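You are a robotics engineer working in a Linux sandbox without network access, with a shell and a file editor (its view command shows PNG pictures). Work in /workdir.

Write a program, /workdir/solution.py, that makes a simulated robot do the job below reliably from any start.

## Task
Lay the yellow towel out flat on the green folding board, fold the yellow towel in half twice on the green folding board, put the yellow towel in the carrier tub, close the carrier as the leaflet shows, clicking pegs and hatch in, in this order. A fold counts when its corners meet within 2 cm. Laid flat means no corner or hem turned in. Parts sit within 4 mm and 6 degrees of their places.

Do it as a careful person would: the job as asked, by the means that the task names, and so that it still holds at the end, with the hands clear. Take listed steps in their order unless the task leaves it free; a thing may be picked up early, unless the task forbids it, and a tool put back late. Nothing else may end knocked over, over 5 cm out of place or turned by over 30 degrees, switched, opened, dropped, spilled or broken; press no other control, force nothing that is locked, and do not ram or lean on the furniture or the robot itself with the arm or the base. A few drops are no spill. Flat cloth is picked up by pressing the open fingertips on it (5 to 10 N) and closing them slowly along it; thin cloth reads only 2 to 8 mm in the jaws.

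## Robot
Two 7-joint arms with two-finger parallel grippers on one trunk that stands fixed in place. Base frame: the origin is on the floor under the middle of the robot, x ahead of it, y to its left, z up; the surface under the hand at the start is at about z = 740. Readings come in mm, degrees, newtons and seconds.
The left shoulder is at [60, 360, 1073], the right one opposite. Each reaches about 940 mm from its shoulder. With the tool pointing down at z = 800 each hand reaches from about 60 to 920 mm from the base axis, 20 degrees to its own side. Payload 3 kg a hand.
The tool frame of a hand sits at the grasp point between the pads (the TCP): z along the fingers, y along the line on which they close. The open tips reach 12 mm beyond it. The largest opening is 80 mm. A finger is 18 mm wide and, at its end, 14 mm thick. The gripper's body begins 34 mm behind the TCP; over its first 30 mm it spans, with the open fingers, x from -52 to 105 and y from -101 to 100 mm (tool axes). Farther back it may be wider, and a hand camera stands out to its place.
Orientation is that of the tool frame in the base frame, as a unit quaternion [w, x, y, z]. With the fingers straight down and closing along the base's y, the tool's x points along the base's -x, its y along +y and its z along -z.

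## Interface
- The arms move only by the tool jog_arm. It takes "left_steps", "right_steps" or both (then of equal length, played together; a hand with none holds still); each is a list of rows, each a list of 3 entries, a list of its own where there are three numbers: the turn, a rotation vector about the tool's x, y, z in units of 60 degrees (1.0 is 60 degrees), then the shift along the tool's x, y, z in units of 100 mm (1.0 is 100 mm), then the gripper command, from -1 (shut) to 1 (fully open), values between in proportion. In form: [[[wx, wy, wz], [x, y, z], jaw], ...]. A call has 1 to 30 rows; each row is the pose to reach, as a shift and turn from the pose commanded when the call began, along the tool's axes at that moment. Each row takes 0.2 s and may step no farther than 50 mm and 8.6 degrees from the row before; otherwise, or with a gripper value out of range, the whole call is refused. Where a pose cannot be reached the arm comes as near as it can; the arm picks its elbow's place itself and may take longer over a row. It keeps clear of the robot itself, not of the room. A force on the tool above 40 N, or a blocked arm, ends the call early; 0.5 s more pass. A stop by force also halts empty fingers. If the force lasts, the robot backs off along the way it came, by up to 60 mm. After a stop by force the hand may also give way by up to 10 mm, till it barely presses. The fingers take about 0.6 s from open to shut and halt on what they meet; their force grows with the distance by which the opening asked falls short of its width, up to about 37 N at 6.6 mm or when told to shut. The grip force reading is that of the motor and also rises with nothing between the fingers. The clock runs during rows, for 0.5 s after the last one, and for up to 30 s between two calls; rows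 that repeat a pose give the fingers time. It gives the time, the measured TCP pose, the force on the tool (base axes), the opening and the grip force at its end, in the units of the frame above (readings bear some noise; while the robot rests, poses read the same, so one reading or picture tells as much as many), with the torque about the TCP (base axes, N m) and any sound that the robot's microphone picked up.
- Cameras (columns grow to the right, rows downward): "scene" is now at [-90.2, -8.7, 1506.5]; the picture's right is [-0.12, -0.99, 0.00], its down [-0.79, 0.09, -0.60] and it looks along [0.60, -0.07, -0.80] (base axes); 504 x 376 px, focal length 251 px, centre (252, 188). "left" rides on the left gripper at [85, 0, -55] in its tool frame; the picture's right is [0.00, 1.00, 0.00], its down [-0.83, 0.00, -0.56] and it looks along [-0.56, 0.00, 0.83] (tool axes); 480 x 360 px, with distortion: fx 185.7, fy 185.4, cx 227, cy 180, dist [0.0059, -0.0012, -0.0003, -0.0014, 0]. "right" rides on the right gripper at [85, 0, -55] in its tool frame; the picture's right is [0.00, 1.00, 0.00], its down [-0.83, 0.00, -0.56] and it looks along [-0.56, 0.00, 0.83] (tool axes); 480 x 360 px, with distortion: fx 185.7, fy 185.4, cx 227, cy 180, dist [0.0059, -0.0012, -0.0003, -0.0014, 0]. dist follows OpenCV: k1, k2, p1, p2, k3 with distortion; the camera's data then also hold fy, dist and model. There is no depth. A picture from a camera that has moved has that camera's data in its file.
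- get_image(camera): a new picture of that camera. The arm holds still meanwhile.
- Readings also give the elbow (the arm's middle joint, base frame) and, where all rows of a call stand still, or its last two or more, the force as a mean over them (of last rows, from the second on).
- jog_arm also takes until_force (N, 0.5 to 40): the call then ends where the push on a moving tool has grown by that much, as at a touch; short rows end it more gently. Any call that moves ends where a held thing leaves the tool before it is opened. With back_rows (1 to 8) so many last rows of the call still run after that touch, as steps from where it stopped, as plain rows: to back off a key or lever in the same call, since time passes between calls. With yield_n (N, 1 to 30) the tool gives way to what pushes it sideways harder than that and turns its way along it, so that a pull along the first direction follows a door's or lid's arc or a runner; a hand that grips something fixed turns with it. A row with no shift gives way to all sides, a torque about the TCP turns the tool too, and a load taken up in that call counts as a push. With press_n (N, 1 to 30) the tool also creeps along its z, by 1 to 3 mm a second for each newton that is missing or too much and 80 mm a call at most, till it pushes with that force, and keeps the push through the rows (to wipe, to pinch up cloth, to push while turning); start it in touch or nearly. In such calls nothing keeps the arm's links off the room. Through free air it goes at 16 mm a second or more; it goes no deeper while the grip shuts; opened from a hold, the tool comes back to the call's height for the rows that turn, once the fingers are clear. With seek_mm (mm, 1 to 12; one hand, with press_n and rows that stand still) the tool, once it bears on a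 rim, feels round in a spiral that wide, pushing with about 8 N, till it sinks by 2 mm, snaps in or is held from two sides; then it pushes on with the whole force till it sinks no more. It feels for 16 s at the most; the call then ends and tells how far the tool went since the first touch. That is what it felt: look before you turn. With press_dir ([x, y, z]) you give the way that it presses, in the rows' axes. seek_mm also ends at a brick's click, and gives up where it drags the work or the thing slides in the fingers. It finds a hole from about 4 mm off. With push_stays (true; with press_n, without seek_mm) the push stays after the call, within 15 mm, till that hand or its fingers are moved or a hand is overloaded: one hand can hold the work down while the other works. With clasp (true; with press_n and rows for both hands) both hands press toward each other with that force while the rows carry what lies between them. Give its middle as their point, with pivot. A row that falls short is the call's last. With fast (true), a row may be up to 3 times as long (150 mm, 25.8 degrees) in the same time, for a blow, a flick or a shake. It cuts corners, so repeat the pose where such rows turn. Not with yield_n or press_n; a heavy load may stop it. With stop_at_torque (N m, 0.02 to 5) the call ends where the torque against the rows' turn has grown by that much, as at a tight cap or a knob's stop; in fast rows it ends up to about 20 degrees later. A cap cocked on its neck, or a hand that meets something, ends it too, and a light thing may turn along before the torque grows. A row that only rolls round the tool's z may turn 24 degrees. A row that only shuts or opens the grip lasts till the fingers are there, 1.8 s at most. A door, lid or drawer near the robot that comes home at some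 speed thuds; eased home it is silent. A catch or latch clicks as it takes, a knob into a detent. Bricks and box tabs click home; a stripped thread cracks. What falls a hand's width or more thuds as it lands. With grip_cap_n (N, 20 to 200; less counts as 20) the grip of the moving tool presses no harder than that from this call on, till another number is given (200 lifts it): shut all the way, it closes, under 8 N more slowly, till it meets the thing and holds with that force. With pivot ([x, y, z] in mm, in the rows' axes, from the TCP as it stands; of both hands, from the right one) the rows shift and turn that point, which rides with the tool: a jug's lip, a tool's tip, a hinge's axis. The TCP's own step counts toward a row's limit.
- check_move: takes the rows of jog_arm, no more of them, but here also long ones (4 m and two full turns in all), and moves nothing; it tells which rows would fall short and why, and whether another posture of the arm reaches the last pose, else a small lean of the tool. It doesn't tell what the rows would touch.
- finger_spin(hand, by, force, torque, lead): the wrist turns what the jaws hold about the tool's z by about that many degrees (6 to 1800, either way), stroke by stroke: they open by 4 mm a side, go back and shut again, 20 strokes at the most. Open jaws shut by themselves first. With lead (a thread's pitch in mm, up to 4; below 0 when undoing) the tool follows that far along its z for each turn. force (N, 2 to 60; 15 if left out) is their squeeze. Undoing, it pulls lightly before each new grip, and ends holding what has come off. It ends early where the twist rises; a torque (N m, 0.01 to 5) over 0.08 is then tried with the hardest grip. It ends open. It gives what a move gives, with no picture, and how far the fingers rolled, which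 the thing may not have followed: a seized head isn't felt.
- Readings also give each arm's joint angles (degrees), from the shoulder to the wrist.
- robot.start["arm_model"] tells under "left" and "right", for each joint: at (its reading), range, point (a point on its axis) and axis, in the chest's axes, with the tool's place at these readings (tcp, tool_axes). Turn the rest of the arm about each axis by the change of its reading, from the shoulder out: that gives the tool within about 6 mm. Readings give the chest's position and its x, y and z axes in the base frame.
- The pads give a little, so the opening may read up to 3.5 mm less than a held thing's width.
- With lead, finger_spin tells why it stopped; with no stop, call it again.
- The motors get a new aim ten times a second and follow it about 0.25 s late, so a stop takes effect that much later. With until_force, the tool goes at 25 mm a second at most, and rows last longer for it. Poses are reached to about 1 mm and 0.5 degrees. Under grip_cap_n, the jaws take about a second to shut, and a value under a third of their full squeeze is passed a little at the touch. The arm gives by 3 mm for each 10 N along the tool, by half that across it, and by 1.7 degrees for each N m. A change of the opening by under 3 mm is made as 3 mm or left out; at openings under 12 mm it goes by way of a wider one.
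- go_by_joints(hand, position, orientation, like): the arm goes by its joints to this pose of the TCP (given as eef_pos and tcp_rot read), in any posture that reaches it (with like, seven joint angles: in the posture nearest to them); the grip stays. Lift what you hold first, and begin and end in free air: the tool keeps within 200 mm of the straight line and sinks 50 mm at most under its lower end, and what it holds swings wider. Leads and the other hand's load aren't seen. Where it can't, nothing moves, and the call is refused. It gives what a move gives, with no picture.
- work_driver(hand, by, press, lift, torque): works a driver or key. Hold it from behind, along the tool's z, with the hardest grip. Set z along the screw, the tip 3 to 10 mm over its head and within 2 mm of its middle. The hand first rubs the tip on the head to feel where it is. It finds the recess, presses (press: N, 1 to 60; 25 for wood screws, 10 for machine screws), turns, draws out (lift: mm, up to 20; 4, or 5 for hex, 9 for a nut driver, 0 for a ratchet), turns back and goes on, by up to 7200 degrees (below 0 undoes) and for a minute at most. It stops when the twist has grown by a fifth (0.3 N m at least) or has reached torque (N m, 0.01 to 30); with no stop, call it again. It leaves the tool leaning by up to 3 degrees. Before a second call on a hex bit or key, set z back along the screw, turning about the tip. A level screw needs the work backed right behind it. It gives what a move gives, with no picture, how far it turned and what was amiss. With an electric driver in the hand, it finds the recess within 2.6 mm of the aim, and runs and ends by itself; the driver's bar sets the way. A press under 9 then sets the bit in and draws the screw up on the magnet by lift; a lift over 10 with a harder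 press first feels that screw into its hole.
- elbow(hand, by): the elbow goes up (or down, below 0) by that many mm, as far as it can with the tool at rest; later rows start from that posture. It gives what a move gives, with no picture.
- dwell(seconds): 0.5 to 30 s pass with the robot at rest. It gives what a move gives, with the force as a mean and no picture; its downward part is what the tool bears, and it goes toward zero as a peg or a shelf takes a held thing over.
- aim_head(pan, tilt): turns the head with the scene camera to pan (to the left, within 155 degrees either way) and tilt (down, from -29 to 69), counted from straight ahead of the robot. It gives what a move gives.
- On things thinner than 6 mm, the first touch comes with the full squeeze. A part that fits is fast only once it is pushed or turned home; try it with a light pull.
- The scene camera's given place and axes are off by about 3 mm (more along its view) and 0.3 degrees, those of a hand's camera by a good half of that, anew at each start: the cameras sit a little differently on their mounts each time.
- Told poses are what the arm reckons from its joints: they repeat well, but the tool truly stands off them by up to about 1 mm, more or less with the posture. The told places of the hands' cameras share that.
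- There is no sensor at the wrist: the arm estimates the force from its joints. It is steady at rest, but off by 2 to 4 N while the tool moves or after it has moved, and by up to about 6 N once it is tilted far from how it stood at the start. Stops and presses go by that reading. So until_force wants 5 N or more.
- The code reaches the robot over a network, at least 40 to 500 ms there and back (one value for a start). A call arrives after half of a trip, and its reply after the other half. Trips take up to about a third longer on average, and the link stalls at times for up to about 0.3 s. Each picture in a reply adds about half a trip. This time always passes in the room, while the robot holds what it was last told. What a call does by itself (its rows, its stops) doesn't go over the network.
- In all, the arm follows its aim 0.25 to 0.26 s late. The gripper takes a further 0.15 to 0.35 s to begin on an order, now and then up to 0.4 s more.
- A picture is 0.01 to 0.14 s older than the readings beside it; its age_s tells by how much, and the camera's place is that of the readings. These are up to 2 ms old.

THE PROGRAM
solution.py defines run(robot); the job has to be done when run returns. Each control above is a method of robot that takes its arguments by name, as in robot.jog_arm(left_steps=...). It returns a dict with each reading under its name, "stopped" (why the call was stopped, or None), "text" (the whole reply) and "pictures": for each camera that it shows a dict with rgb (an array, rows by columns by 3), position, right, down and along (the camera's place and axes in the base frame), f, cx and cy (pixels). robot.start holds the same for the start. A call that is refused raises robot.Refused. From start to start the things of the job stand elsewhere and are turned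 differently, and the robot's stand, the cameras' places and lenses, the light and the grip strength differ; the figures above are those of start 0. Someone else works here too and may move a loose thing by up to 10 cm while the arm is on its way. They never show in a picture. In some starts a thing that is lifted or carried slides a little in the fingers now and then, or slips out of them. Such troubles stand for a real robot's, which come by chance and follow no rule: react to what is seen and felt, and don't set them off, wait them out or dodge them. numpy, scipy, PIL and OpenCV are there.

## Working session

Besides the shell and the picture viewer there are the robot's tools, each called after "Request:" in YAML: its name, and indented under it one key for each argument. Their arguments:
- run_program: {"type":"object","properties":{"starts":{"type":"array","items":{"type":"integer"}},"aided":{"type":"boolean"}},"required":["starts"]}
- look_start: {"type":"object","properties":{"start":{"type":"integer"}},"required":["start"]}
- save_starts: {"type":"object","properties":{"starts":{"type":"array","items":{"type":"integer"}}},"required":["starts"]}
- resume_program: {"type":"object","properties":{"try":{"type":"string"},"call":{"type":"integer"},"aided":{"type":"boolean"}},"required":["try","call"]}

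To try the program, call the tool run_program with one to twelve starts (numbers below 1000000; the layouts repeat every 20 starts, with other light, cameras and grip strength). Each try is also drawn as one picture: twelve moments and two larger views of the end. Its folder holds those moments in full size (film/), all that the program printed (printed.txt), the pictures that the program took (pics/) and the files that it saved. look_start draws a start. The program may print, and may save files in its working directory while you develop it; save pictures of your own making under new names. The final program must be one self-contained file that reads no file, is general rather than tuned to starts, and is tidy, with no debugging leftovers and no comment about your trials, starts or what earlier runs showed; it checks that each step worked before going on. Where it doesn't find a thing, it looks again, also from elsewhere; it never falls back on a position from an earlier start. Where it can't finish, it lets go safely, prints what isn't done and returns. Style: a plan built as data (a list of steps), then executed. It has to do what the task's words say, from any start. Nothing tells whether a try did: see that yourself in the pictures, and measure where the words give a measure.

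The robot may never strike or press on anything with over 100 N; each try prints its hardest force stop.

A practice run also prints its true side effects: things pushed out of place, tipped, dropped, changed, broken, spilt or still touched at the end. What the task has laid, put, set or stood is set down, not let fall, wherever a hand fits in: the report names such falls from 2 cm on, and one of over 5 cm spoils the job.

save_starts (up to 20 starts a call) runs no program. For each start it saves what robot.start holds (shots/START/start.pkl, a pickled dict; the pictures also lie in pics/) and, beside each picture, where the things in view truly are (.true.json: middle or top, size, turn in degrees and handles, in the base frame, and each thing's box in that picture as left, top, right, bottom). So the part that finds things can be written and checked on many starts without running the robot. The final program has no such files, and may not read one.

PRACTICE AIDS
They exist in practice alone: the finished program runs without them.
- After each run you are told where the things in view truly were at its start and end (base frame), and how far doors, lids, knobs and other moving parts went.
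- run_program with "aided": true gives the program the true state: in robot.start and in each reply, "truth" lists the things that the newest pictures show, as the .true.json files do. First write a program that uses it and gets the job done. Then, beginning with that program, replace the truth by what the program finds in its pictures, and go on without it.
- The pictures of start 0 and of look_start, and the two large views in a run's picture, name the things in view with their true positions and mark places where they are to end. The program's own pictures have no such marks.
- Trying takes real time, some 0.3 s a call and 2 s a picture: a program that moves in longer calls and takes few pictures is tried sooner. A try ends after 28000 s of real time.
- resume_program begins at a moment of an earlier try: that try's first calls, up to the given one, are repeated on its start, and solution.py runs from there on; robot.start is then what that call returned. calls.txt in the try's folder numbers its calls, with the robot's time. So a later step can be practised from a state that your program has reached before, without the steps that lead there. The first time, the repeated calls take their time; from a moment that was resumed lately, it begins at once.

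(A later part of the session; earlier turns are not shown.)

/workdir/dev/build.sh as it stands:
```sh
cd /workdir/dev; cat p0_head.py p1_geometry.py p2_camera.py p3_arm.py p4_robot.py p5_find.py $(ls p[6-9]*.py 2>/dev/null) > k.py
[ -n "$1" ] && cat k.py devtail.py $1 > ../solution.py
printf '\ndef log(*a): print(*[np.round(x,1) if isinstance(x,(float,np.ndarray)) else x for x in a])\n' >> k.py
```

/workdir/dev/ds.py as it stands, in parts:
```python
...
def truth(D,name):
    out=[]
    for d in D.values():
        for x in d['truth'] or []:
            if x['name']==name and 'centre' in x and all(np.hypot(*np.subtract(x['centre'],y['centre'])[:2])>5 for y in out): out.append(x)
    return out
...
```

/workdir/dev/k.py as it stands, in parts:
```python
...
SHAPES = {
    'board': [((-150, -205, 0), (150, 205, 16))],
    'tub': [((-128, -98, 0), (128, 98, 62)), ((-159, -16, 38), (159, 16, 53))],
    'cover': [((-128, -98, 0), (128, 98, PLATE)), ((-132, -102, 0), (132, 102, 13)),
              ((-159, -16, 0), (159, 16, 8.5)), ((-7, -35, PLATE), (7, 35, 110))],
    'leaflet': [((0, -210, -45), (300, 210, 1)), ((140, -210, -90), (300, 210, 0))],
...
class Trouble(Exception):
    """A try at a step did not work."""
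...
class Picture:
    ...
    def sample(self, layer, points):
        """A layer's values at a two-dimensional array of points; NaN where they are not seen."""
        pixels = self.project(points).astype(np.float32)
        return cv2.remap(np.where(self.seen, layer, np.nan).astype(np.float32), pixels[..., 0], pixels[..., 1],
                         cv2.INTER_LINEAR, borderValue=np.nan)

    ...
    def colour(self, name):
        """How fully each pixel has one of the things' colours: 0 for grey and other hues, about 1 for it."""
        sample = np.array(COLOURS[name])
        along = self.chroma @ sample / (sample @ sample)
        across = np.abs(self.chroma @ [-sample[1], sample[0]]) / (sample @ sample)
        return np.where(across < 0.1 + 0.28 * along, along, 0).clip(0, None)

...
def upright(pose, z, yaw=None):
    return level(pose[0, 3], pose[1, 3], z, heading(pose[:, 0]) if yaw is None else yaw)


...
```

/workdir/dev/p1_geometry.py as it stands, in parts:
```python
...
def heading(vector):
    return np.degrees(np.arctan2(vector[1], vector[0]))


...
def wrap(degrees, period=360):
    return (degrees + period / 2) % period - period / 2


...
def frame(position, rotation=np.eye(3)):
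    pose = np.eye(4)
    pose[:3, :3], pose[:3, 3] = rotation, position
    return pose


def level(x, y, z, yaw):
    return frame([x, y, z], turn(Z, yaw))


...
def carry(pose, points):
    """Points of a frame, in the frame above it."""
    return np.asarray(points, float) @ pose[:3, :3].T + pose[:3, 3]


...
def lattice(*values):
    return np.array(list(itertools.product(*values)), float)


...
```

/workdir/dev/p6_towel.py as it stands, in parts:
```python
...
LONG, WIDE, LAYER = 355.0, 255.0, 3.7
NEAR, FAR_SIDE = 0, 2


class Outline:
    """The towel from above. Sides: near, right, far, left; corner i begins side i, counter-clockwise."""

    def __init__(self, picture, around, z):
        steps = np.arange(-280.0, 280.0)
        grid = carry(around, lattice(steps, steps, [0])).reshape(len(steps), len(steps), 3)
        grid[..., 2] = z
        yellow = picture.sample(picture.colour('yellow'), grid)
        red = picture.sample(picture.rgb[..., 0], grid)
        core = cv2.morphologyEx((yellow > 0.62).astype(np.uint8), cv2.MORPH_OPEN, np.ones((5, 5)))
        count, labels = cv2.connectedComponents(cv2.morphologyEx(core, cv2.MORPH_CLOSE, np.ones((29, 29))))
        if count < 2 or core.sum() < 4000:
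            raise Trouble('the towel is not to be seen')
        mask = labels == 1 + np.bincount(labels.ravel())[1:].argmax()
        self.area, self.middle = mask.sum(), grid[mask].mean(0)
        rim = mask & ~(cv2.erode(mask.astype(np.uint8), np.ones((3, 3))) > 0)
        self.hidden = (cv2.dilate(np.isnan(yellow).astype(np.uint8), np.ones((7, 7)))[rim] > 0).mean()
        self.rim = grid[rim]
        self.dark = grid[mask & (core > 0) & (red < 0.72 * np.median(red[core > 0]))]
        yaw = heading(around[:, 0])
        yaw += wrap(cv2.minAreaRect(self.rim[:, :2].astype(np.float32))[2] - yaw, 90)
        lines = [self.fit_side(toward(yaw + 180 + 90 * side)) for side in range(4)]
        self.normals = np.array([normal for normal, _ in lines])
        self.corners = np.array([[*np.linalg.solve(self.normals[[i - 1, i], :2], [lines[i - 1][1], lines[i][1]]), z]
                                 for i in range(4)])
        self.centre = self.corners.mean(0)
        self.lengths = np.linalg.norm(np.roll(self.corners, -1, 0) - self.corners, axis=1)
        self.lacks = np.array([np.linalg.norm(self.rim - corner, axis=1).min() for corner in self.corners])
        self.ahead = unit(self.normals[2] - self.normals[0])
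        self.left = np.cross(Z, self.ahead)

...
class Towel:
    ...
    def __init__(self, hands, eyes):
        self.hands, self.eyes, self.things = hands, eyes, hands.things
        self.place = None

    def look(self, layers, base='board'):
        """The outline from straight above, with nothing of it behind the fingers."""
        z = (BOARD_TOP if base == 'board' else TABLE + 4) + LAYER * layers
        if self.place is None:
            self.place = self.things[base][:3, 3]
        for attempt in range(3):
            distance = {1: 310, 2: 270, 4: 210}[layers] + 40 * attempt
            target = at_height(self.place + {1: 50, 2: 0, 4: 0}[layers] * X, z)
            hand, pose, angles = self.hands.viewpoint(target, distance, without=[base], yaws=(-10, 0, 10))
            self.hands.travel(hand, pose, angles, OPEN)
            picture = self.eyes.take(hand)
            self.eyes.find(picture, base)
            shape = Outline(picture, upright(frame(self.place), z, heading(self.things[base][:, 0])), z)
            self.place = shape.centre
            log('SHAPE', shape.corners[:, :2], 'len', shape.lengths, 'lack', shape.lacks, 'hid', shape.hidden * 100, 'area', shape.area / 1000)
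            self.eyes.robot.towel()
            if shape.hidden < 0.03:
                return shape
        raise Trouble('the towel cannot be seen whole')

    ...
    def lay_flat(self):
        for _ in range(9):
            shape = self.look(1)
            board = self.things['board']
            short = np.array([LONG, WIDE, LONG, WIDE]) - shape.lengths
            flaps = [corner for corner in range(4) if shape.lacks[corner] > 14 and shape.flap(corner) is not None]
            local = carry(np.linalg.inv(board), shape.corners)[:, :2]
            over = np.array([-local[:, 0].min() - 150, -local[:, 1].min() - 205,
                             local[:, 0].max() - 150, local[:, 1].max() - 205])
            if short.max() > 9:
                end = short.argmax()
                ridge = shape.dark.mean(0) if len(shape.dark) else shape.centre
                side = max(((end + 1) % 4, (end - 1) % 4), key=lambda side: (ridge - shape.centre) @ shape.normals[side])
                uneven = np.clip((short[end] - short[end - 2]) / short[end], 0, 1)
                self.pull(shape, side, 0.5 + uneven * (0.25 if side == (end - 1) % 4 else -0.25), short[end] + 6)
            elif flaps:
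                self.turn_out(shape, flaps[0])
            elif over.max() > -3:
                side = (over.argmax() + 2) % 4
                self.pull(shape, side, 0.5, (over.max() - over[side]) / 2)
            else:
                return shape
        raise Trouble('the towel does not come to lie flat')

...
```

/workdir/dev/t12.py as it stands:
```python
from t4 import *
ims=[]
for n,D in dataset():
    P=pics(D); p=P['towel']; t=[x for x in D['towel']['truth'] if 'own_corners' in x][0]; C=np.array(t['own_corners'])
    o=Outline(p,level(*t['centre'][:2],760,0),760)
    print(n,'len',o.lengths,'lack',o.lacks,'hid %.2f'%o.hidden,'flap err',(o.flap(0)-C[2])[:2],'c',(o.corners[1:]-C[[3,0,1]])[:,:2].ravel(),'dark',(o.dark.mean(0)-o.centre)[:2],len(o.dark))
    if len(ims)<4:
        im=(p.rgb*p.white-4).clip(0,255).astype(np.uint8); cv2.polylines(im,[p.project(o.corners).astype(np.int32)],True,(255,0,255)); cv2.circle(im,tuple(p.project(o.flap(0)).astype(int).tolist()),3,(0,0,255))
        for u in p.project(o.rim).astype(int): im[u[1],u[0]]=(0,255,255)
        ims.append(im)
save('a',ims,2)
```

View /workdir/v/a.png

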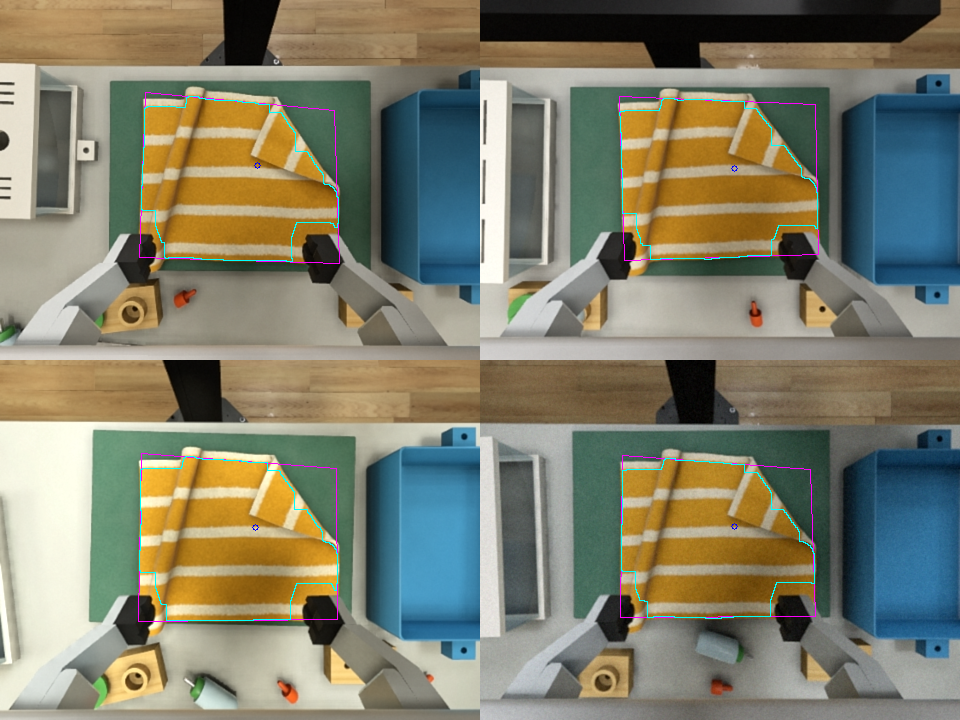

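```bash
cd /workdir/dev; python3 - <<'E'
s=open('p6_towel.py').read()
a=s.index('    def __init__(self, picture, around, z):'); b=s.index("        yaw += wrap(cv2.minAreaRect")
s=s[:a]+'''    def __init__(self, picture, base, half, z):
        """base is the frame of the dark thing on which the towel lies, half its half sizes."""
        steps = np.arange(-300.0, 300.0)
        local = lattice(steps, steps, [z - base[2, 3]]).reshape(len(steps), len(steps), 3)
        grid = carry(base, local)
        yellow = picture.sample(picture.colour('yellow'), grid)
        red = np.nan_to_num(picture.sample(picture.rgb[..., 0], grid))
        core = cv2.morphologyEx((yellow > 0.7).astype(np.uint8), cv2.MORPH_OPEN, np.ones((5, 5)))
        if core.sum() < 4000:
            raise Trouble('the towel is not to be seen')
        red /= np.median(red[core > 0])
        cloth = (core > 0) | (red > 0.62) & (np.abs(local[..., :2]) < np.subtract(half, 5)).all(-1)
        cloth = cv2.morphologyEx(cloth.astype(np.uint8), cv2.MORPH_OPEN, np.ones((5, 5)))
        _, labels = cv2.connectedComponents(cv2.morphologyEx(cloth, cv2.MORPH_CLOSE, np.ones((21, 9))))
        mask = (labels == np.bincount(labels[core > 0]).argmax()).astype(np.uint8)
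        rim = tuple(max(cv2.findContours(mask, cv2.RETR_EXTERNAL, cv2.CHAIN_APPROX_NONE)[0], key=len)[:, 0, ::-1].T)
        self.area, self.rim = mask.sum(), grid[rim]
        self.hidden = (cv2.dilate(np.isnan(yellow).astype(np.uint8), np.ones((7, 7)))[rim] > 0).mean()
        shade = cv2.morphologyEx(cv2.blur(red, (5, 5)), cv2.MORPH_BLACKHAT, np.ones((1, 31)))
        shade = np.clip(shade - 0.08, 1e-6, None) * cv2.erode(mask, np.ones((15, 15)))
        self.ridge = np.tensordot(shade, grid, 2) / max(shade.sum(), 1e-9)
        yaw = heading(base[:, 0])
'''+s[b:]
s=s.replace("Outline(picture, upright(frame(self.place), z, heading(self.things[base][:, 0])), z)","Outline(picture, self.things[base], SHAPES[base][0][1][:2], z)")
s=s.replace("                ridge = shape.dark.mean(0) if len(shape.dark) else shape.centre\n","").replace("(ridge - shape.centre)","(shape.ridge - shape.centre)").replace("NEAR, FAR_SIDE = 0, 2\n","")
open('p6_towel.py','w').write(s)
s=open('t12.py').read()
s=s.replace("Outline(p,level(*t['centre'][:2],760,0),760)","Outline(p,level(*B['centre'][:2],740,wrap(B['yaw']+90,180)),(150,205),760)").replace("C=np.array(t['own_corners'])","C=np.array(t['own_corners']); B=truth(D,'green folding board')[0]").replace("(o.dark.mean(0)-o.centre)[:2],len(o.dark)","(o.ridge-o.centre)[:2]")
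open('t12.py','w').write(s)
E
sh build.sh; python3 t12.py
```

```text
21 len [306.7 271.9 305.8 242.5] lack [79.2 24.2 31.4 52.9] hid 0.22 flap err [12.6 12. ] c [-24.2   2.3  -9.4  -0.2   0.9   0.5] dark [-29. -63.]
28 len [305.3 273.  306.8 241. ] lack [78.5 22.7 24.6 35. ] hid 0.21 flap err [6.  9.8] c [-25.7  -0.3 -10.8  -2.6  -4.1  -0.3] dark [-26.9 -71.9]
107 len [308.4 273.9 307.5 241.6] lack [79.7 24.2 31.9 41. ] hid 0.21 flap err [11.6 12.4] c [-26.3   1.  -10.5  -2.4  -0.9   1.1] dark [-31.6 -74.1]
132 len [305.9 268.9 304.9 242.2] lack [79.  24.4 32.1 51.5] hid 0.20 flap err [ 8.1 10.9] c [-27.4   2.2 -16.5  -1.1  -1.5  -1.2] dark [-25.4 -73.9]
153 len [305.  271.7 306.2 242.4] lack [77.6 25.  27.1 45.3] hid 0.21 flap err [ 7.6 12. ] c [-26.7   1.3 -13.1  -2.   -1.1   0.2] dark [-26.9 -65.1]
175 len [303.5 266.3 307.7 247.7] lack [80.8 17.9 41.1 55.3] hid 0.20 flap err [5.  5.1] c [-20.9   2.  -13.   -3.1  -1.7  -0.5] dark [-30.2 -60.4]
198 len [304.2 274.6 307.3 242.8] lack [76.1 25.3 28.4 49.3] hid 0.22 flap err [ 7.  10.3] c [-27.8  -1.7 -10.3  -3.9   1.3  -1.7] dark [-37.2 -61.7]
219 len [304.7 273.5 305.7 241.6] lack [76.8 25.6 37.1 49.2] hid 0.19 flap err [ 7.3 11.7] c [-28.6   0.2 -13.1  -3.1  -0.8  -1.5] dark [-30.8 -66.7]
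23 len [308.  267.3 307.  245.8] lack [79.3 24.8 39.2 57.5] hid 0.21 flap err [10.3  9.6] c [-26.1  -2.2 -16.9  -4.7   2.6  -1.7] dark [-29.  -67.6]
44 len [306.7 272.1 305.8 242.7] lack [78.8 24.4 35.3 53.3] hid 0.21 flap err [9.5 9.1] c [-25.7  -1.4 -11.6  -3.9  -0.6  -2.1] dark [-26.4 -64. ]
65 len [304.4 275.2 307.6 240.7] lack [76.3 25.5 32.9 48.9] hid 0.21 flap err [ 6.5 10.3] c [-28.5  -1.9 -11.3  -4.9  -2.1  -1.3] dark [-33.1 -71. ]
86 len [306.4 268.6 308.2 247.2] lack [80.5 19.3 38.7 60.3] hid 0.20 flap err [6.8 6.5] c [-23.3  -0.2 -12.1  -3.7  -0.7  -0.7] dark [-32.6 -61.4]
```

```bash
cd /workdir/dev; ls -la; cat build.sh; cat devtail.py
```

```text
total 324
drwxr-xr-x 2 agent agent  4096 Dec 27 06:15 .
drwxr-xr-x 8 agent agent  4096 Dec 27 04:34 ..
-rw-r--r-- 1 agent agent  8329 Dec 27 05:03 base0.py
-rw-r--r-- 1 agent agent   296 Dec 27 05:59 build.sh
-rw-r--r-- 1 agent agent  1662 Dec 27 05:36 d1.py
-rw-r--r-- 1 agent agent  2990 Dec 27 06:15 devtail.py
-rw-r--r-- 1 agent agent   848 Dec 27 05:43 ds.py
-rw-r--r-- 1 agent agent  1188 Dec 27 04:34 e1.py
-rw-r--r-- 1 agent agent   852 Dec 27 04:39 e2.py
-rw-r--r-- 1 agent agent  1438 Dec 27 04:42 e3.py
-rw-r--r-- 1 agent agent  2206 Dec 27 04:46 e4.py
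-rw-r--r-- 1 agent agent  1985 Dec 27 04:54 e5.py
-rw-r--r-- 1 agent agent  2140 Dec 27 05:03 e6.py
-rw-r--r-- 1 agent agent  1834 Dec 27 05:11 e7.py
-rw-r--r-- 1 agent agent  2718 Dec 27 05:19 e8.py
-rw-r--r-- 1 agent agent  2164 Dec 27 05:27 e9.py
-rw-r--r-- 1 agent agent 75661 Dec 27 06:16 k.py
-rwxr-xr-x 1 agent agent   301 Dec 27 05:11 last.sh
-rw-r--r-- 1 agent agent  1587 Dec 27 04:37 m1.py
-rw-r--r-- 1 agent agent   310 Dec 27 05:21 m2.py
-rw-r--r-- 1 agent agent   789 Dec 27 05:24 m3.py
-rw-r--r-- 1 agent agent   723 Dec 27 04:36 mont.py
-rw-r--r-- 1 agent agent  2592 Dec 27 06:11 p0_head.py
-rw-r--r-- 1 agent agent  2291 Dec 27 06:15 p1_geometry.py
-rw-r--r-- 1 agent agent 12429 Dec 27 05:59 p2_camera.py
-rw-r--r-- 1 agent agent  6541 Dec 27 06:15 p3_arm.py
-rw-r--r-- 1 agent agent 10353 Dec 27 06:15 p4_robot.py
-rw-r--r-- 1 agent agent 13088 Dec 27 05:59 p5_find.py
-rw-r--r-- 1 agent agent 16584 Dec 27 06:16 p6_towel.py
-rw-r--r-- 1 agent agent 11691 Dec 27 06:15 p7_parts.py
-rw-r--r-- 1 agent agent   872 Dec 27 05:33 t1.py
-rw-r--r-- 1 agent agent  2212 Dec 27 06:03 t10.py
-rw-r--r-- 1 agent agent  1212 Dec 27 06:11 t11.py
-rw-r--r-- 1 agent agent   796 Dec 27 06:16 t12.py
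-rw-r--r-- 1 agent agent   896 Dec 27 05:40 t2.py
-rw-r--r-- 1 agent agent  1260 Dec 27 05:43 t3.py
-rw-r--r-- 1 agent agent  1214 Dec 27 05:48 t4.py
-rw-r--r-- 1 agent agent   359 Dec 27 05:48 t5.py
-rw-r--r-- 1 agent agent   758 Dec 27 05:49 t6.py
-rw-r--r-- 1 agent agent  1439 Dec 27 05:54 t7.py
-rw-r--r-- 1 agent agent  1510 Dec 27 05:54 t8.py
-rw-r--r-- 1 agent agent   651 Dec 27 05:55 t9.py
-rwxr-xr-x 1 agent agent   294 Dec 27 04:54 tl.sh
-rw-r--r-- 1 agent agent   177 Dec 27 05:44 v1.py
-rw-r--r-- 1 agent agent  2612 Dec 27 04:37 vt.py
cd /workdir/dev; cat p0_head.py p1_geometry.py p2_camera.py p3_arm.py p4_robot.py p5_find.py $(ls p[6-9]*.py 2>/dev/null) > k.py
[ -n "$1" ] && cat k.py devtail.py $1 > ../solution.py
printf '\ndef log(*a): print(*[np.round(x,1) if isinstance(x,(float,np.ndarray)) else x for x in a])\n' >> k.py


# ================================================================ development only
import pickle, time, traceback, builtins
def log(*a):
    with open('log.txt', 'a') as f:
        f.write(' '.join(np.array2string(x, precision=1, suppress_small=True, max_line_width=300, separator=',').replace(' ', '') if isinstance(x, np.ndarray) else f'{x:.1f}' if isinstance(x, float) else str(x) for x in a) + '\n')
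class Spy:
    def __init__(s, robot):
        s.r, s.start, s.Refused, s.n, s.last, s.truth = robot, robot.start, robot.Refused, 0, robot.start, robot.start.get('truth')
    def __getattr__(s, name):
        def call(**kw):
            s.n += 1
            try:
                r = getattr(s.r, name)(**kw)
            except s.Refused as e:
                log(f'#{s.n}', name, 'REFUSED', str(e)[:200]); raise
            if name == 'get_image':
                if 'truth' in r: s.truth = r['truth']
                p = dict(r['pictures'][kw['camera']]); p['rgb'] = cv2.imencode('.png', p['rgb'])[1]
                pickle.dump(dict(cam=kw['camera'], pic=p, truth=r.get('truth'), reading={k: v for k, v in s.last.items() if k not in ('pictures', 'truth', 'text')}), open(f'shot{s.n:03d}.pkl', 'wb'))
                log(f'#{s.n} picture', kw['camera'])
            elif 'time' in r:
                s.last = r
                hs = [kw['hand']] if 'hand' in kw else [h for h in HANDS if h + '_steps' in kw]
                extra = {k: v for k, v in kw.items() if k not in ('left_steps', 'right_steps', 'hand', 'position', 'orientation', 'like')}
                for h in hs:
                    log(f'#{s.n} t{r["time"]:.0f}', name[:3], h[0], np.array(r[h + '_eef_pos']), 'F', np.array(r[h + '_contact_force']).round().astype(int), 'op', r[h + '_opening'], 'g', round(r[h + '_gripper_force']), 'J', np.round(r[h + '_joint angles']).astype(int), ('like %s' % np.round(kw['like']).astype(int).tolist()) if 'like' in kw and np.abs(np.array(kw['like']) - r[h + '_joint angles']).max() > 8 else '', extra or '')
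                for l in r['text'].split('\n'):
                    if not l.startswith(('left_', 'right_', 'chest', 'head', 'time', 'left joints', 'right joints', 'truth', 'stops so far')): log('    |', l[:260])
            return r
        return call
    def true(s, name):
        t = [x for x in s.truth or [] if x['name'] == name]
        t = [x for x in t if 'centre' in x] or [dict(x, centre=x['top']) for x in t]
        return t or [x for x in s.start.get('truth') or [] if x['name'] == name and 'centre' in x]
    def towel(s):
        t = [x for x in s.truth or [] if x['name'] == 'yellow towel' and 'own_corners' in x]
        if t:
            C = np.array(t[0]['own_corners']); d = lambda i, j: round(float(np.linalg.norm((C[i] - C[j])[:2])), 1)
            log('TRUE nl,nr,fr,fl', C[[2, 3, 0, 1]].round().astype(int), 'gap1', d(1, 2), d(0, 3), 'gap2', max(d(i, j) for i in range(4) for j in range(4)), 'top', t[0].get('top_z'), 'open', t[0].get('lies_open'))
```

```bash
cd /workdir/dev; cat p0_head.py p1_geometry.py p2_camera.py
```

```text
"""Fold the towel twice, lay it in the tub and close the carrier as the leaflet shows.

Lengths are in mm, angles in degrees, forces in newtons; poses are 4 x 4 frames.
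"""
import collections
import itertools

import cv2
import numpy as np
from scipy.optimize import least_squares, minimize
from scipy.spatial.transform import Rotation

X, Y, Z = np.eye(3)
LEFT, RIGHT = HANDS = ('left', 'right')
SIDE = {LEFT: 1, RIGHT: -1}
OTHER = {LEFT: RIGHT, RIGHT: LEFT}

# The robot.
TIP = 12.0
OPEN = 80.0
CAMERA_AT = np.array([85.0, 0.0, -55.0])
CAMERA_LEAN = 34.2
PAD_MIDDLE = (0.4, 5.0, 1.9)
STRAIGHT_ELBOW = 32.0
JOINT_ROOM = 22.0
POSTURES = ((0, 15, 0, 120, 0, 50, -45), (45, 25, -55, 120, 25, 50, -45), (-45, 25, 55, 120, -25, 50, -45),
            (-45, 10, 55, 155, 140, -10, -130), (25, 10, -45, 158, -125, -10, 90))
CRUISE = 900.0

# The large things: each frame lies in the middle of the underside, with x along the table's depth once in place.
TABLE = 740.0
BOARD_TOP = TABLE + 16
PLATE = 73.0
SEAT = 53.0
SHEET = (420.0, 300.0)
SHEET_LEAN = 28.0

# The small parts are turned bodies, as (z, radius); each frame lies in the middle of what the jaws take.
PROFILES = {
    'peg': ((-26.5, 2.5), (-24.5, 4), (-8.5, 4), (-8.5, 10), (8.5, 10)),
    'hatch': ((-19.5, 23), (-11, 23), (-11, 28), (-8, 28), (-8, 10), (8, 10)),
    'bottle': ((-60, 3), (-43, 3), (-43, 13), (-32, 13), (-32, 17), (32, 17)),
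}
RADII = {'peg': 10.0, 'hatch': 10.0, 'bottle': 17.0}

# Boxes that hold each thing, by two corners.
SHAPES = {
    'board': [((-150, -205, 0), (150, 205, 16))],
    'tub': [((-128, -98, 0), (128, 98, 62)), ((-159, -16, 38), (159, 16, 53))],
    'cover': [((-128, -98, 0), (128, 98, PLATE)), ((-132, -102, 0), (132, 102, 13)),
              ((-159, -16, 0), (159, 16, 8.5)), ((-7, -35, PLATE), (7, 35, 110))],
    'leaflet': [((0, -210, -45), (300, 210, 1)), ((140, -210, -90), (300, 210, 0))],
    'peg-block': [((-50, -28, 0), (50, 28, 22))],
    'bottle-block': [((-70, -32, 0), (70, 32, 22)), ((-52, -18, 0), (52, 18, 34))],
    'peg': [((-10, -10, -8.5), (10, 10, 8.5)), ((-4, -4, -26.5), (4, 4, 0))],
    'hatch': [((-26, -26, -19.5), (26, 26, -8)), ((-10, -10, -8), (10, 10, 8))],
    'bottle': [((-17, -17, -43), (17, 17, 32)), ((-4, -4, -60), (4, 4, 0))],
}

# Colours as log(red / green), log(blue / green) under white light.
COLOURS = {'red': (1.0, -0.7), 'blue': (-0.62, 0.33), 'lime': (-0.66, -0.72), 'green': (-0.39, -0.13),
           'wood': (0.2, -0.42), 'yellow': (0.28, -1.2), 'pale': (-0.115, 0.07)}


class Trouble(Exception):
    """A try at a step did not work."""


# ---------------------------------------------------------------- geometry

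def unit(vector):
    vector = np.asarray(vector, float)
    return vector / np.linalg.norm(vector, axis=-1, keepdims=True)


def turn(axis, degrees):
    return Rotation.from_rotvec(unit(axis) * np.radians(degrees)).as_matrix()


def heading(vector):
    return np.degrees(np.arctan2(vector[1], vector[0]))


def toward(degrees):
    return np.array([np.cos(np.radians(degrees)), np.sin(np.radians(degrees)), 0.0])


def wrap(degrees, period=360):
    return (degrees + period / 2) % period - period / 2


def at_height(point, z):
    return np.array([point[0], point[1], z], float)


def span(a, b):
    """Level distance between two points."""
    return float(np.hypot(a[0] - b[0], a[1] - b[1]))


def tool(yaw=0.0, pitch=0.0, roll=0.0):
    """Fingers down with the camera behind them, facing yaw; pitch points them forward."""
    return turn(Z, yaw) @ turn(Y, -pitch) @ turn(X, roll) @ np.diag([-1.0, 1.0, -1.0])


def frame(position, rotation=np.eye(3)):
    pose = np.eye(4)
    pose[:3, :3], pose[:3, 3] = rotation, position
    return pose


def level(x, y, z, yaw):
    return frame([x, y, z], turn(Z, yaw))


def shifted(pose, by):
    return frame(pose[:3, 3] + by, pose[:3, :3])


def backed(pose, distance):
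    return shifted(pose, -distance * pose[:3, 2])


def carry(pose, points):
    """Points of a frame, in the frame above it."""
    return np.asarray(points, float) @ pose[:3, :3].T + pose[:3, 3]


def rotation_vectors(matrices):
    """Axis times angle, in radians, for many rotations."""
    axes = (matrices - matrices.transpose(0, 2, 1))[:, [2, 0, 1], [1, 2, 0]]
    sines = np.linalg.norm(axes, axis=1) + 1e-12
    return axes * (np.arctan2(sines, np.trace(matrices, axis1=1, axis2=2) - 1) / sines)[:, None]


def angle_between(a, b):
    return np.degrees(Rotation.from_matrix(a[:3, :3].T @ b[:3, :3]).magnitude())


def blend(a, b, share):
    swing = Rotation.from_matrix(a[:3, :3].T @ b[:3, :3]).as_rotvec()
    return frame(a[:3, 3] + (b[:3, 3] - a[:3, 3]) * share,
                 a[:3, :3] @ Rotation.from_rotvec(swing * share).as_matrix())


def lattice(*values):
    return np.array(list(itertools.product(*values)), float)


def kind_of(name):
    return name.split()[0]


# ---------------------------------------------------------------- pictures

class Picture:
    """One picture with its camera, white-balanced, and with the hand's own parts masked."""

    def __init__(self, raw, white=None, hand=None, opening=OPEN):
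        self.position = np.array(raw['position'], float)
        self.axes = unit([raw['right'], raw['down'], raw['along']])
        self.lens = np.array([[raw['f'], 0, raw['cx']], [0, raw.get('fy', raw['f']), raw['cy']], [0, 0, 1]], float)
        self.distortion = np.array(raw.get('dist', np.zeros(5)), float)
        self.hand, self.opening = hand, opening
        self.rgb = np.asarray(raw['rgb'], np.float32) + 4
        self.seen = np.ones(self.rgb.shape[:2], bool)
        self.white = self.table_tint() if white is None else white
        self.rgb /= self.white.astype(np.float32)
        self.light = self.rgb.mean(2)
        soft = np.log(cv2.GaussianBlur(self.rgb, (0, 0), 0.7))
        self.chroma = np.dstack([soft[..., 0] - soft[..., 1], soft[..., 2] - soft[..., 1]])

    def project(self, points):
        local = (np.asarray(points, float) - self.position) @ self.axes.T
        x, y = np.moveaxis(np.clip(local[..., :2] / np.maximum(local[..., 2:], 1), -3, 3), -1, 0)
        k1, k2, p1, p2, _ = self.distortion
        square = x * x + y * y
        radial = 1 + square * (k1 + square * k2)
        bent = np.stack([x * radial + 2 * p1 * x * y + p2 * (square + 2 * x * x),
                         y * radial + 2 * p2 * x * y + p1 * (square + 2 * y * y)], -1)
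        return bent * np.diag(self.lens)[:2] + self.lens[:2, 2]

    def rays(self, pixels):
        flat = cv2.undistortPoints(np.asarray(pixels, float).reshape(-1, 1, 2), self.lens, self.distortion)[:, 0]
        return flat @ self.axes[:2] + self.axes[2]

    def on_level(self, pixels, z):
        rays = self.rays(pixels)
        return self.position + rays * (z - self.position[2]) / np.minimum(rays[:, 2:], -1e-3)

    def sample(self, layer, points):
        """A layer's values at a two-dimensional array of points; NaN where they are not seen."""
        pixels = self.project(points).astype(np.float32)
        return cv2.remap(np.where(self.seen, layer, np.nan).astype(np.float32), pixels[..., 0], pixels[..., 1],
                         cv2.INTER_LINEAR, borderValue=np.nan)

    def table_tint(self):
        """The colour cast, from the grey table."""
        spots = lattice(np.arange(300, 860, 8), np.arange(-560, 560, 8), [TABLE])[None]
        colours = np.stack([self.sample(self.rgb[..., band], spots)[0] for band in range(3)], 1)
        colours = colours[(colours.min(1) > 50) & (colours.max(1) < 256)]
        tints, tint = np.log(colours / colours[:, 1:2]), np.zeros(3)
        for radius in (0.45, 0.25, 0.12, 0.07):
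            near = tints[np.linalg.norm(tints - tint, axis=1) < radius]
            tint = np.median(near, 0) if len(near) else tint
        return np.exp(tint)

    def colour(self, name):
        """How fully each pixel has one of the things' colours: 0 for grey and other hues, about 1 for it."""
        sample = np.array(COLOURS[name])
        along = self.chroma @ sample / (sample @ sample)
        across = np.abs(self.chroma @ [-sample[1], sample[0]]) / (sample @ sample)
        return np.where(across < 0.1 + 0.28 * along, along, 0).clip(0, None)

    def mix(self, *weights):
        return self.rgb @ np.array(weights, np.float32)

    def cover_up(self, points, grow):
        """The pixels within the outline of some points."""
        mask = np.zeros(self.seen.shape, np.uint8)
        cv2.fillConvexPoly(mask, cv2.convexHull(self.project(points).round().astype(np.int32)), 1)
        return cv2.dilate(mask, np.ones((2 * grow + 1,) * 2, np.uint8)) > 0

    def mask_hand(self):
        half = self.opening / 2
        parts = [lattice([-15, 15], [-102, 102], [-34, -50])]
        for side in (-1, 1):
            parts.append(lattice([-9, 9], side * (half + np.array([0, 14])), [-6, TIP]))
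            parts.append(np.vstack([lattice([-10, 10], side * (half + np.array([6, 15])), [-3]),
                                    lattice([-12, 12], side * (half + np.array([8, 27])), [-24, -34])]))
        for part in parts:
            self.seen &= ~self.cover_up(carry(self.hand, part), 3)

    def place_by_pads(self):
        """Where in the tool frame the camera sits, by the two black finger pads; None if they are unclear."""
        system, target = np.zeros((3, 3)), np.zeros(3)
        for side in (-1, 1):
            pad = np.array(PAD_MIDDLE) * [1, side, 1] + [0, side * self.opening / 2, 0]
            u, v = self.project(carry(self.hand, pad)).round().astype(int)
            patch = self.light[v - 36:v + 37, u - 30:u + 31]
            black = np.median(patch[30:43, 24:37])
            _, labels = cv2.connectedComponents((patch < black + 22).astype(np.uint8))
            blob = cv2.morphologyEx((labels == labels[36, 30]).astype(np.uint8), cv2.MORPH_CLOSE, np.ones((7, 7)))
            rim = cv2.dilate(blob, np.ones((7, 7))) > cv2.dilate(blob, np.ones((5, 5)))
            if not 900 < blob.sum() < 1500 or np.percentile(patch[rim], 10) < black + 32:
                return None
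            around = cv2.blur(patch * rim, (13, 13)) / np.maximum(cv2.blur(rim.astype(np.float32), (13, 13)), 1e-3)
            weight = np.clip((around - patch) / np.maximum(around - black, 1), 0, 1) * cv2.dilate(blob, np.ones((5, 5)))
            moments = cv2.moments(np.maximum(weight, cv2.erode(blob, np.ones((5, 5)))).astype(np.float32))
            middle = [u - 30 + moments['m10'] / moments['m00'], v - 36 + moments['m01'] / moments['m00']]
            ray = unit(self.rays(middle)[0] @ self.hand[:3, :3])
            system += np.eye(3) - np.outer(ray, ray)
            target += pad - ray * (ray @ pad)
        return np.linalg.solve(system, target)

    def patches(self, mask, z, lengths, widths):
        """Patches of a mask laid on a level, within ranges of size, as frames with x along them; largest first."""
        count, labels = cv2.connectedComponents((mask & self.seen).astype(np.uint8))
        found = []
        for label in 1 + np.flatnonzero(np.bincount(labels.ravel(), minlength=count)[1:] >= 4):
            points = self.on_level(np.argwhere(labels == label)[:, ::-1], z)
            (x, y), (length, width), yaw = cv2.minAreaRect(points[:, :2].astype(np.float32))
            if length < width:
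                length, width, yaw = width, length, yaw + 90
            pixel = np.linalg.norm([x, y, z] - self.position) / self.lens[0, 0]
            if (lengths[0] < length + pixel < lengths[1] and widths[0] < width + pixel < widths[1]
                    and 230 < x < 1100 and abs(y) < 750):
                found.append((len(points) * pixel ** 2, level(x, y, z, wrap(yaw, 180))))
        return [pose for _, pose in sorted(found, key=lambda patch: -patch[0])]


def rectangle(half_x, half_y, z, pitch, middle=(0, 0), corner=0.0, outward=1):
    """Points along a rectangle's sides, each with its normal: rows of x, y, z, nx, ny, nz."""
    rows = []
    for normal, depth, half in ((X, half_x, half_y), (-X, half_x, half_y), (Y, half_y, half_x), (-Y, half_y, half_x)):
        count = max(int(2 * (half - corner) / pitch), 1)
        for along in ((np.arange(count) + 0.5) / count * 2 - 1) * max(half - corner, 0):
            rows.append([*(normal * depth + np.cross(Z, normal) * along + [*middle, z]), *(outward * normal)])
    return np.array(rows)


def circle(x, radius, z, count, outward=1):
    normals = np.array([toward(angle) for angle in np.arange(count) * 360 / count])
    return np.hstack([normals * radius + [x, 0, z], outward * normals])


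def fit_edges(picture, layer, edges, pose, reaches, free=(0, 1, 5), wall=0.0):
    """Move a pose till the model's edges lie where the layer falls most steeply along their normals.

    free picks from the shifts along and the turns about the base's axes. Where a wall of that height faces
    the camera, its foot counts as the edge. Gives the pose and the share of the edges in view that agree.
    """
    agree = 0.0
    for reach in reaches:
        points, normals = carry(pose, edges[:, :3]), edges[:, 3:] @ pose[:3, :3].T
        points -= np.outer(((points - picture.position) * normals).sum(1) < 0, wall * pose[:3, 2])
        sight = points - picture.position
        pixel = np.median(sight @ picture.axes[2]) / picture.lens[0, 0]
        steps = np.arange(-reach - pixel, reach + 1.2 * pixel, pixel / 3)
        profiles = picture.sample(layer, points[:, None] + steps[None, :, None] * normals[:, None])
        used = np.isfinite(profiles).all(1)
        if used.sum() < max(8, len(edges) / 10):
            return pose, 0.0
        points, normals, sight = points[used], normals[used], sight[used]
        fall = profiles[used, :-4] - profiles[used, 4:]
        strength = fall.max(1)
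        near = np.abs(np.arange(fall.shape[1]) - fall.argmax(1)[:, None]) <= 6
        peak = np.clip(fall - strength[:, None] / 2, 0, None) * near + 1e-9
        offsets = peak @ steps[2:-2] / peak.sum(1)
        weights = np.clip(strength / max(np.percentile(strength, 70), 1e-6), 0.02, 1)
        lean = normals - np.outer((normals * sight).sum(1) / (sight @ pose[:3, 2]), pose[:3, 2])
        effect = np.hstack([lean, np.cross(points - pose[:3, 3], lean) / 100])[:, list(free)]
        change, miss = np.zeros(len(free)), offsets
        for width in np.geomspace(reach, 0.6 * pixel, 6):
            trust = weights / (1 + (miss / width) ** 2) ** 2
            change = np.linalg.solve(effect.T * trust @ effect + 0.02 * np.eye(len(free)), effect.T * trust @ offsets)
            miss = offsets - effect @ change
        twist = np.zeros(6)
        twist[list(free)] = change
        pose = frame(pose[:3, 3] + twist[:3], Rotation.from_rotvec(twist[3:] / 100).as_matrix() @ pose[:3, :3])
        agree = float(np.mean((np.abs(miss) < pixel) & (weights > 0.25)))
    return pose, agree


def fit_shape(picture, mask, profile, place, guesses, steps):
    """Fit a turned body, given as (z, radius) along its axis, to a soft mask.

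    place makes its pose from some numbers, which are tried from each guess. Gives the pose and the overlap.
    """
    ring = np.array([toward(angle) for angle in range(0, 360, 18)])
    rings = np.array([ring * radius + z * Z for z, radius in profile])
    pixels = np.vstack([picture.project(carry(place(guess), rings)).reshape(-1, 2) for guess in guesses])
    slack = 4 + 0.15 * np.ptp(pixels, axis=0).max()
    low, high = (pixels.min(0) - slack).astype(int), (pixels.max(0) + slack).astype(int)
    if (high - low).max() > 400:
        return place(guesses[0]), 0.0
    seen, observed = (cv2.warpAffine(layer.astype(np.float32), np.hstack([np.eye(2), -low[:, None]]), (high - low).tolist())
                      for layer in (picture.seen, mask * picture.seen))
    seen = seen > 0
    if not observed.any():
        return place(guesses[0]), 0.0
    zoom = int(np.clip(200 / (high - low).max(), 2, 6))

    def draw(numbers):
        outline = ((picture.project(carry(place(numbers), rings)) - low + 0.5) * zoom - 0.5) * 16
        canvas = np.zeros(np.array(seen.shape) * zoom, np.uint8)
        for pair in zip(outline, outline[1:]):
            cv2.fillConvexPoly(canvas, cv2.convexHull(np.vstack(pair).astype(np.int32)), 255, shift=4)
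        small = cv2.resize(canvas, seen.shape[::-1], interpolation=cv2.INTER_AREA).astype(np.float32)
        return cv2.GaussianBlur(small / 255, (0, 0), 1.0)

    def misfit(numbers):
        return float((np.abs(draw(numbers) - observed) ** 2)[seen].sum())

    def descend(numbers, scale, rounds):
        simplex = np.vstack([numbers, numbers + np.diag(steps) * scale])
        result = minimize(misfit, numbers, method='Nelder-Mead', options={'initial_simplex': simplex, 'maxfev': rounds})
        return result.fun, result.x

    starts = sorted((np.array(guess, float) for guess in guesses), key=misfit)[:3]
    _, best = min((descend(start, 1, 40) for start in starts), key=lambda result: result[0])
    _, best = descend(best, 0.3, 90)
    drawn = draw(best)
    shown = (drawn * seen).sum() / max(drawn.sum(), 1)
    near = seen & (cv2.dilate(drawn, np.ones((2 * int(slack / 2) + 1,) * 2)) > 0.3)
    overlap = np.minimum(drawn, observed)[near].sum() / max(np.maximum(drawn, observed)[near].sum(), 1)
    return place(best), float(overlap * shown ** 0.4)
```

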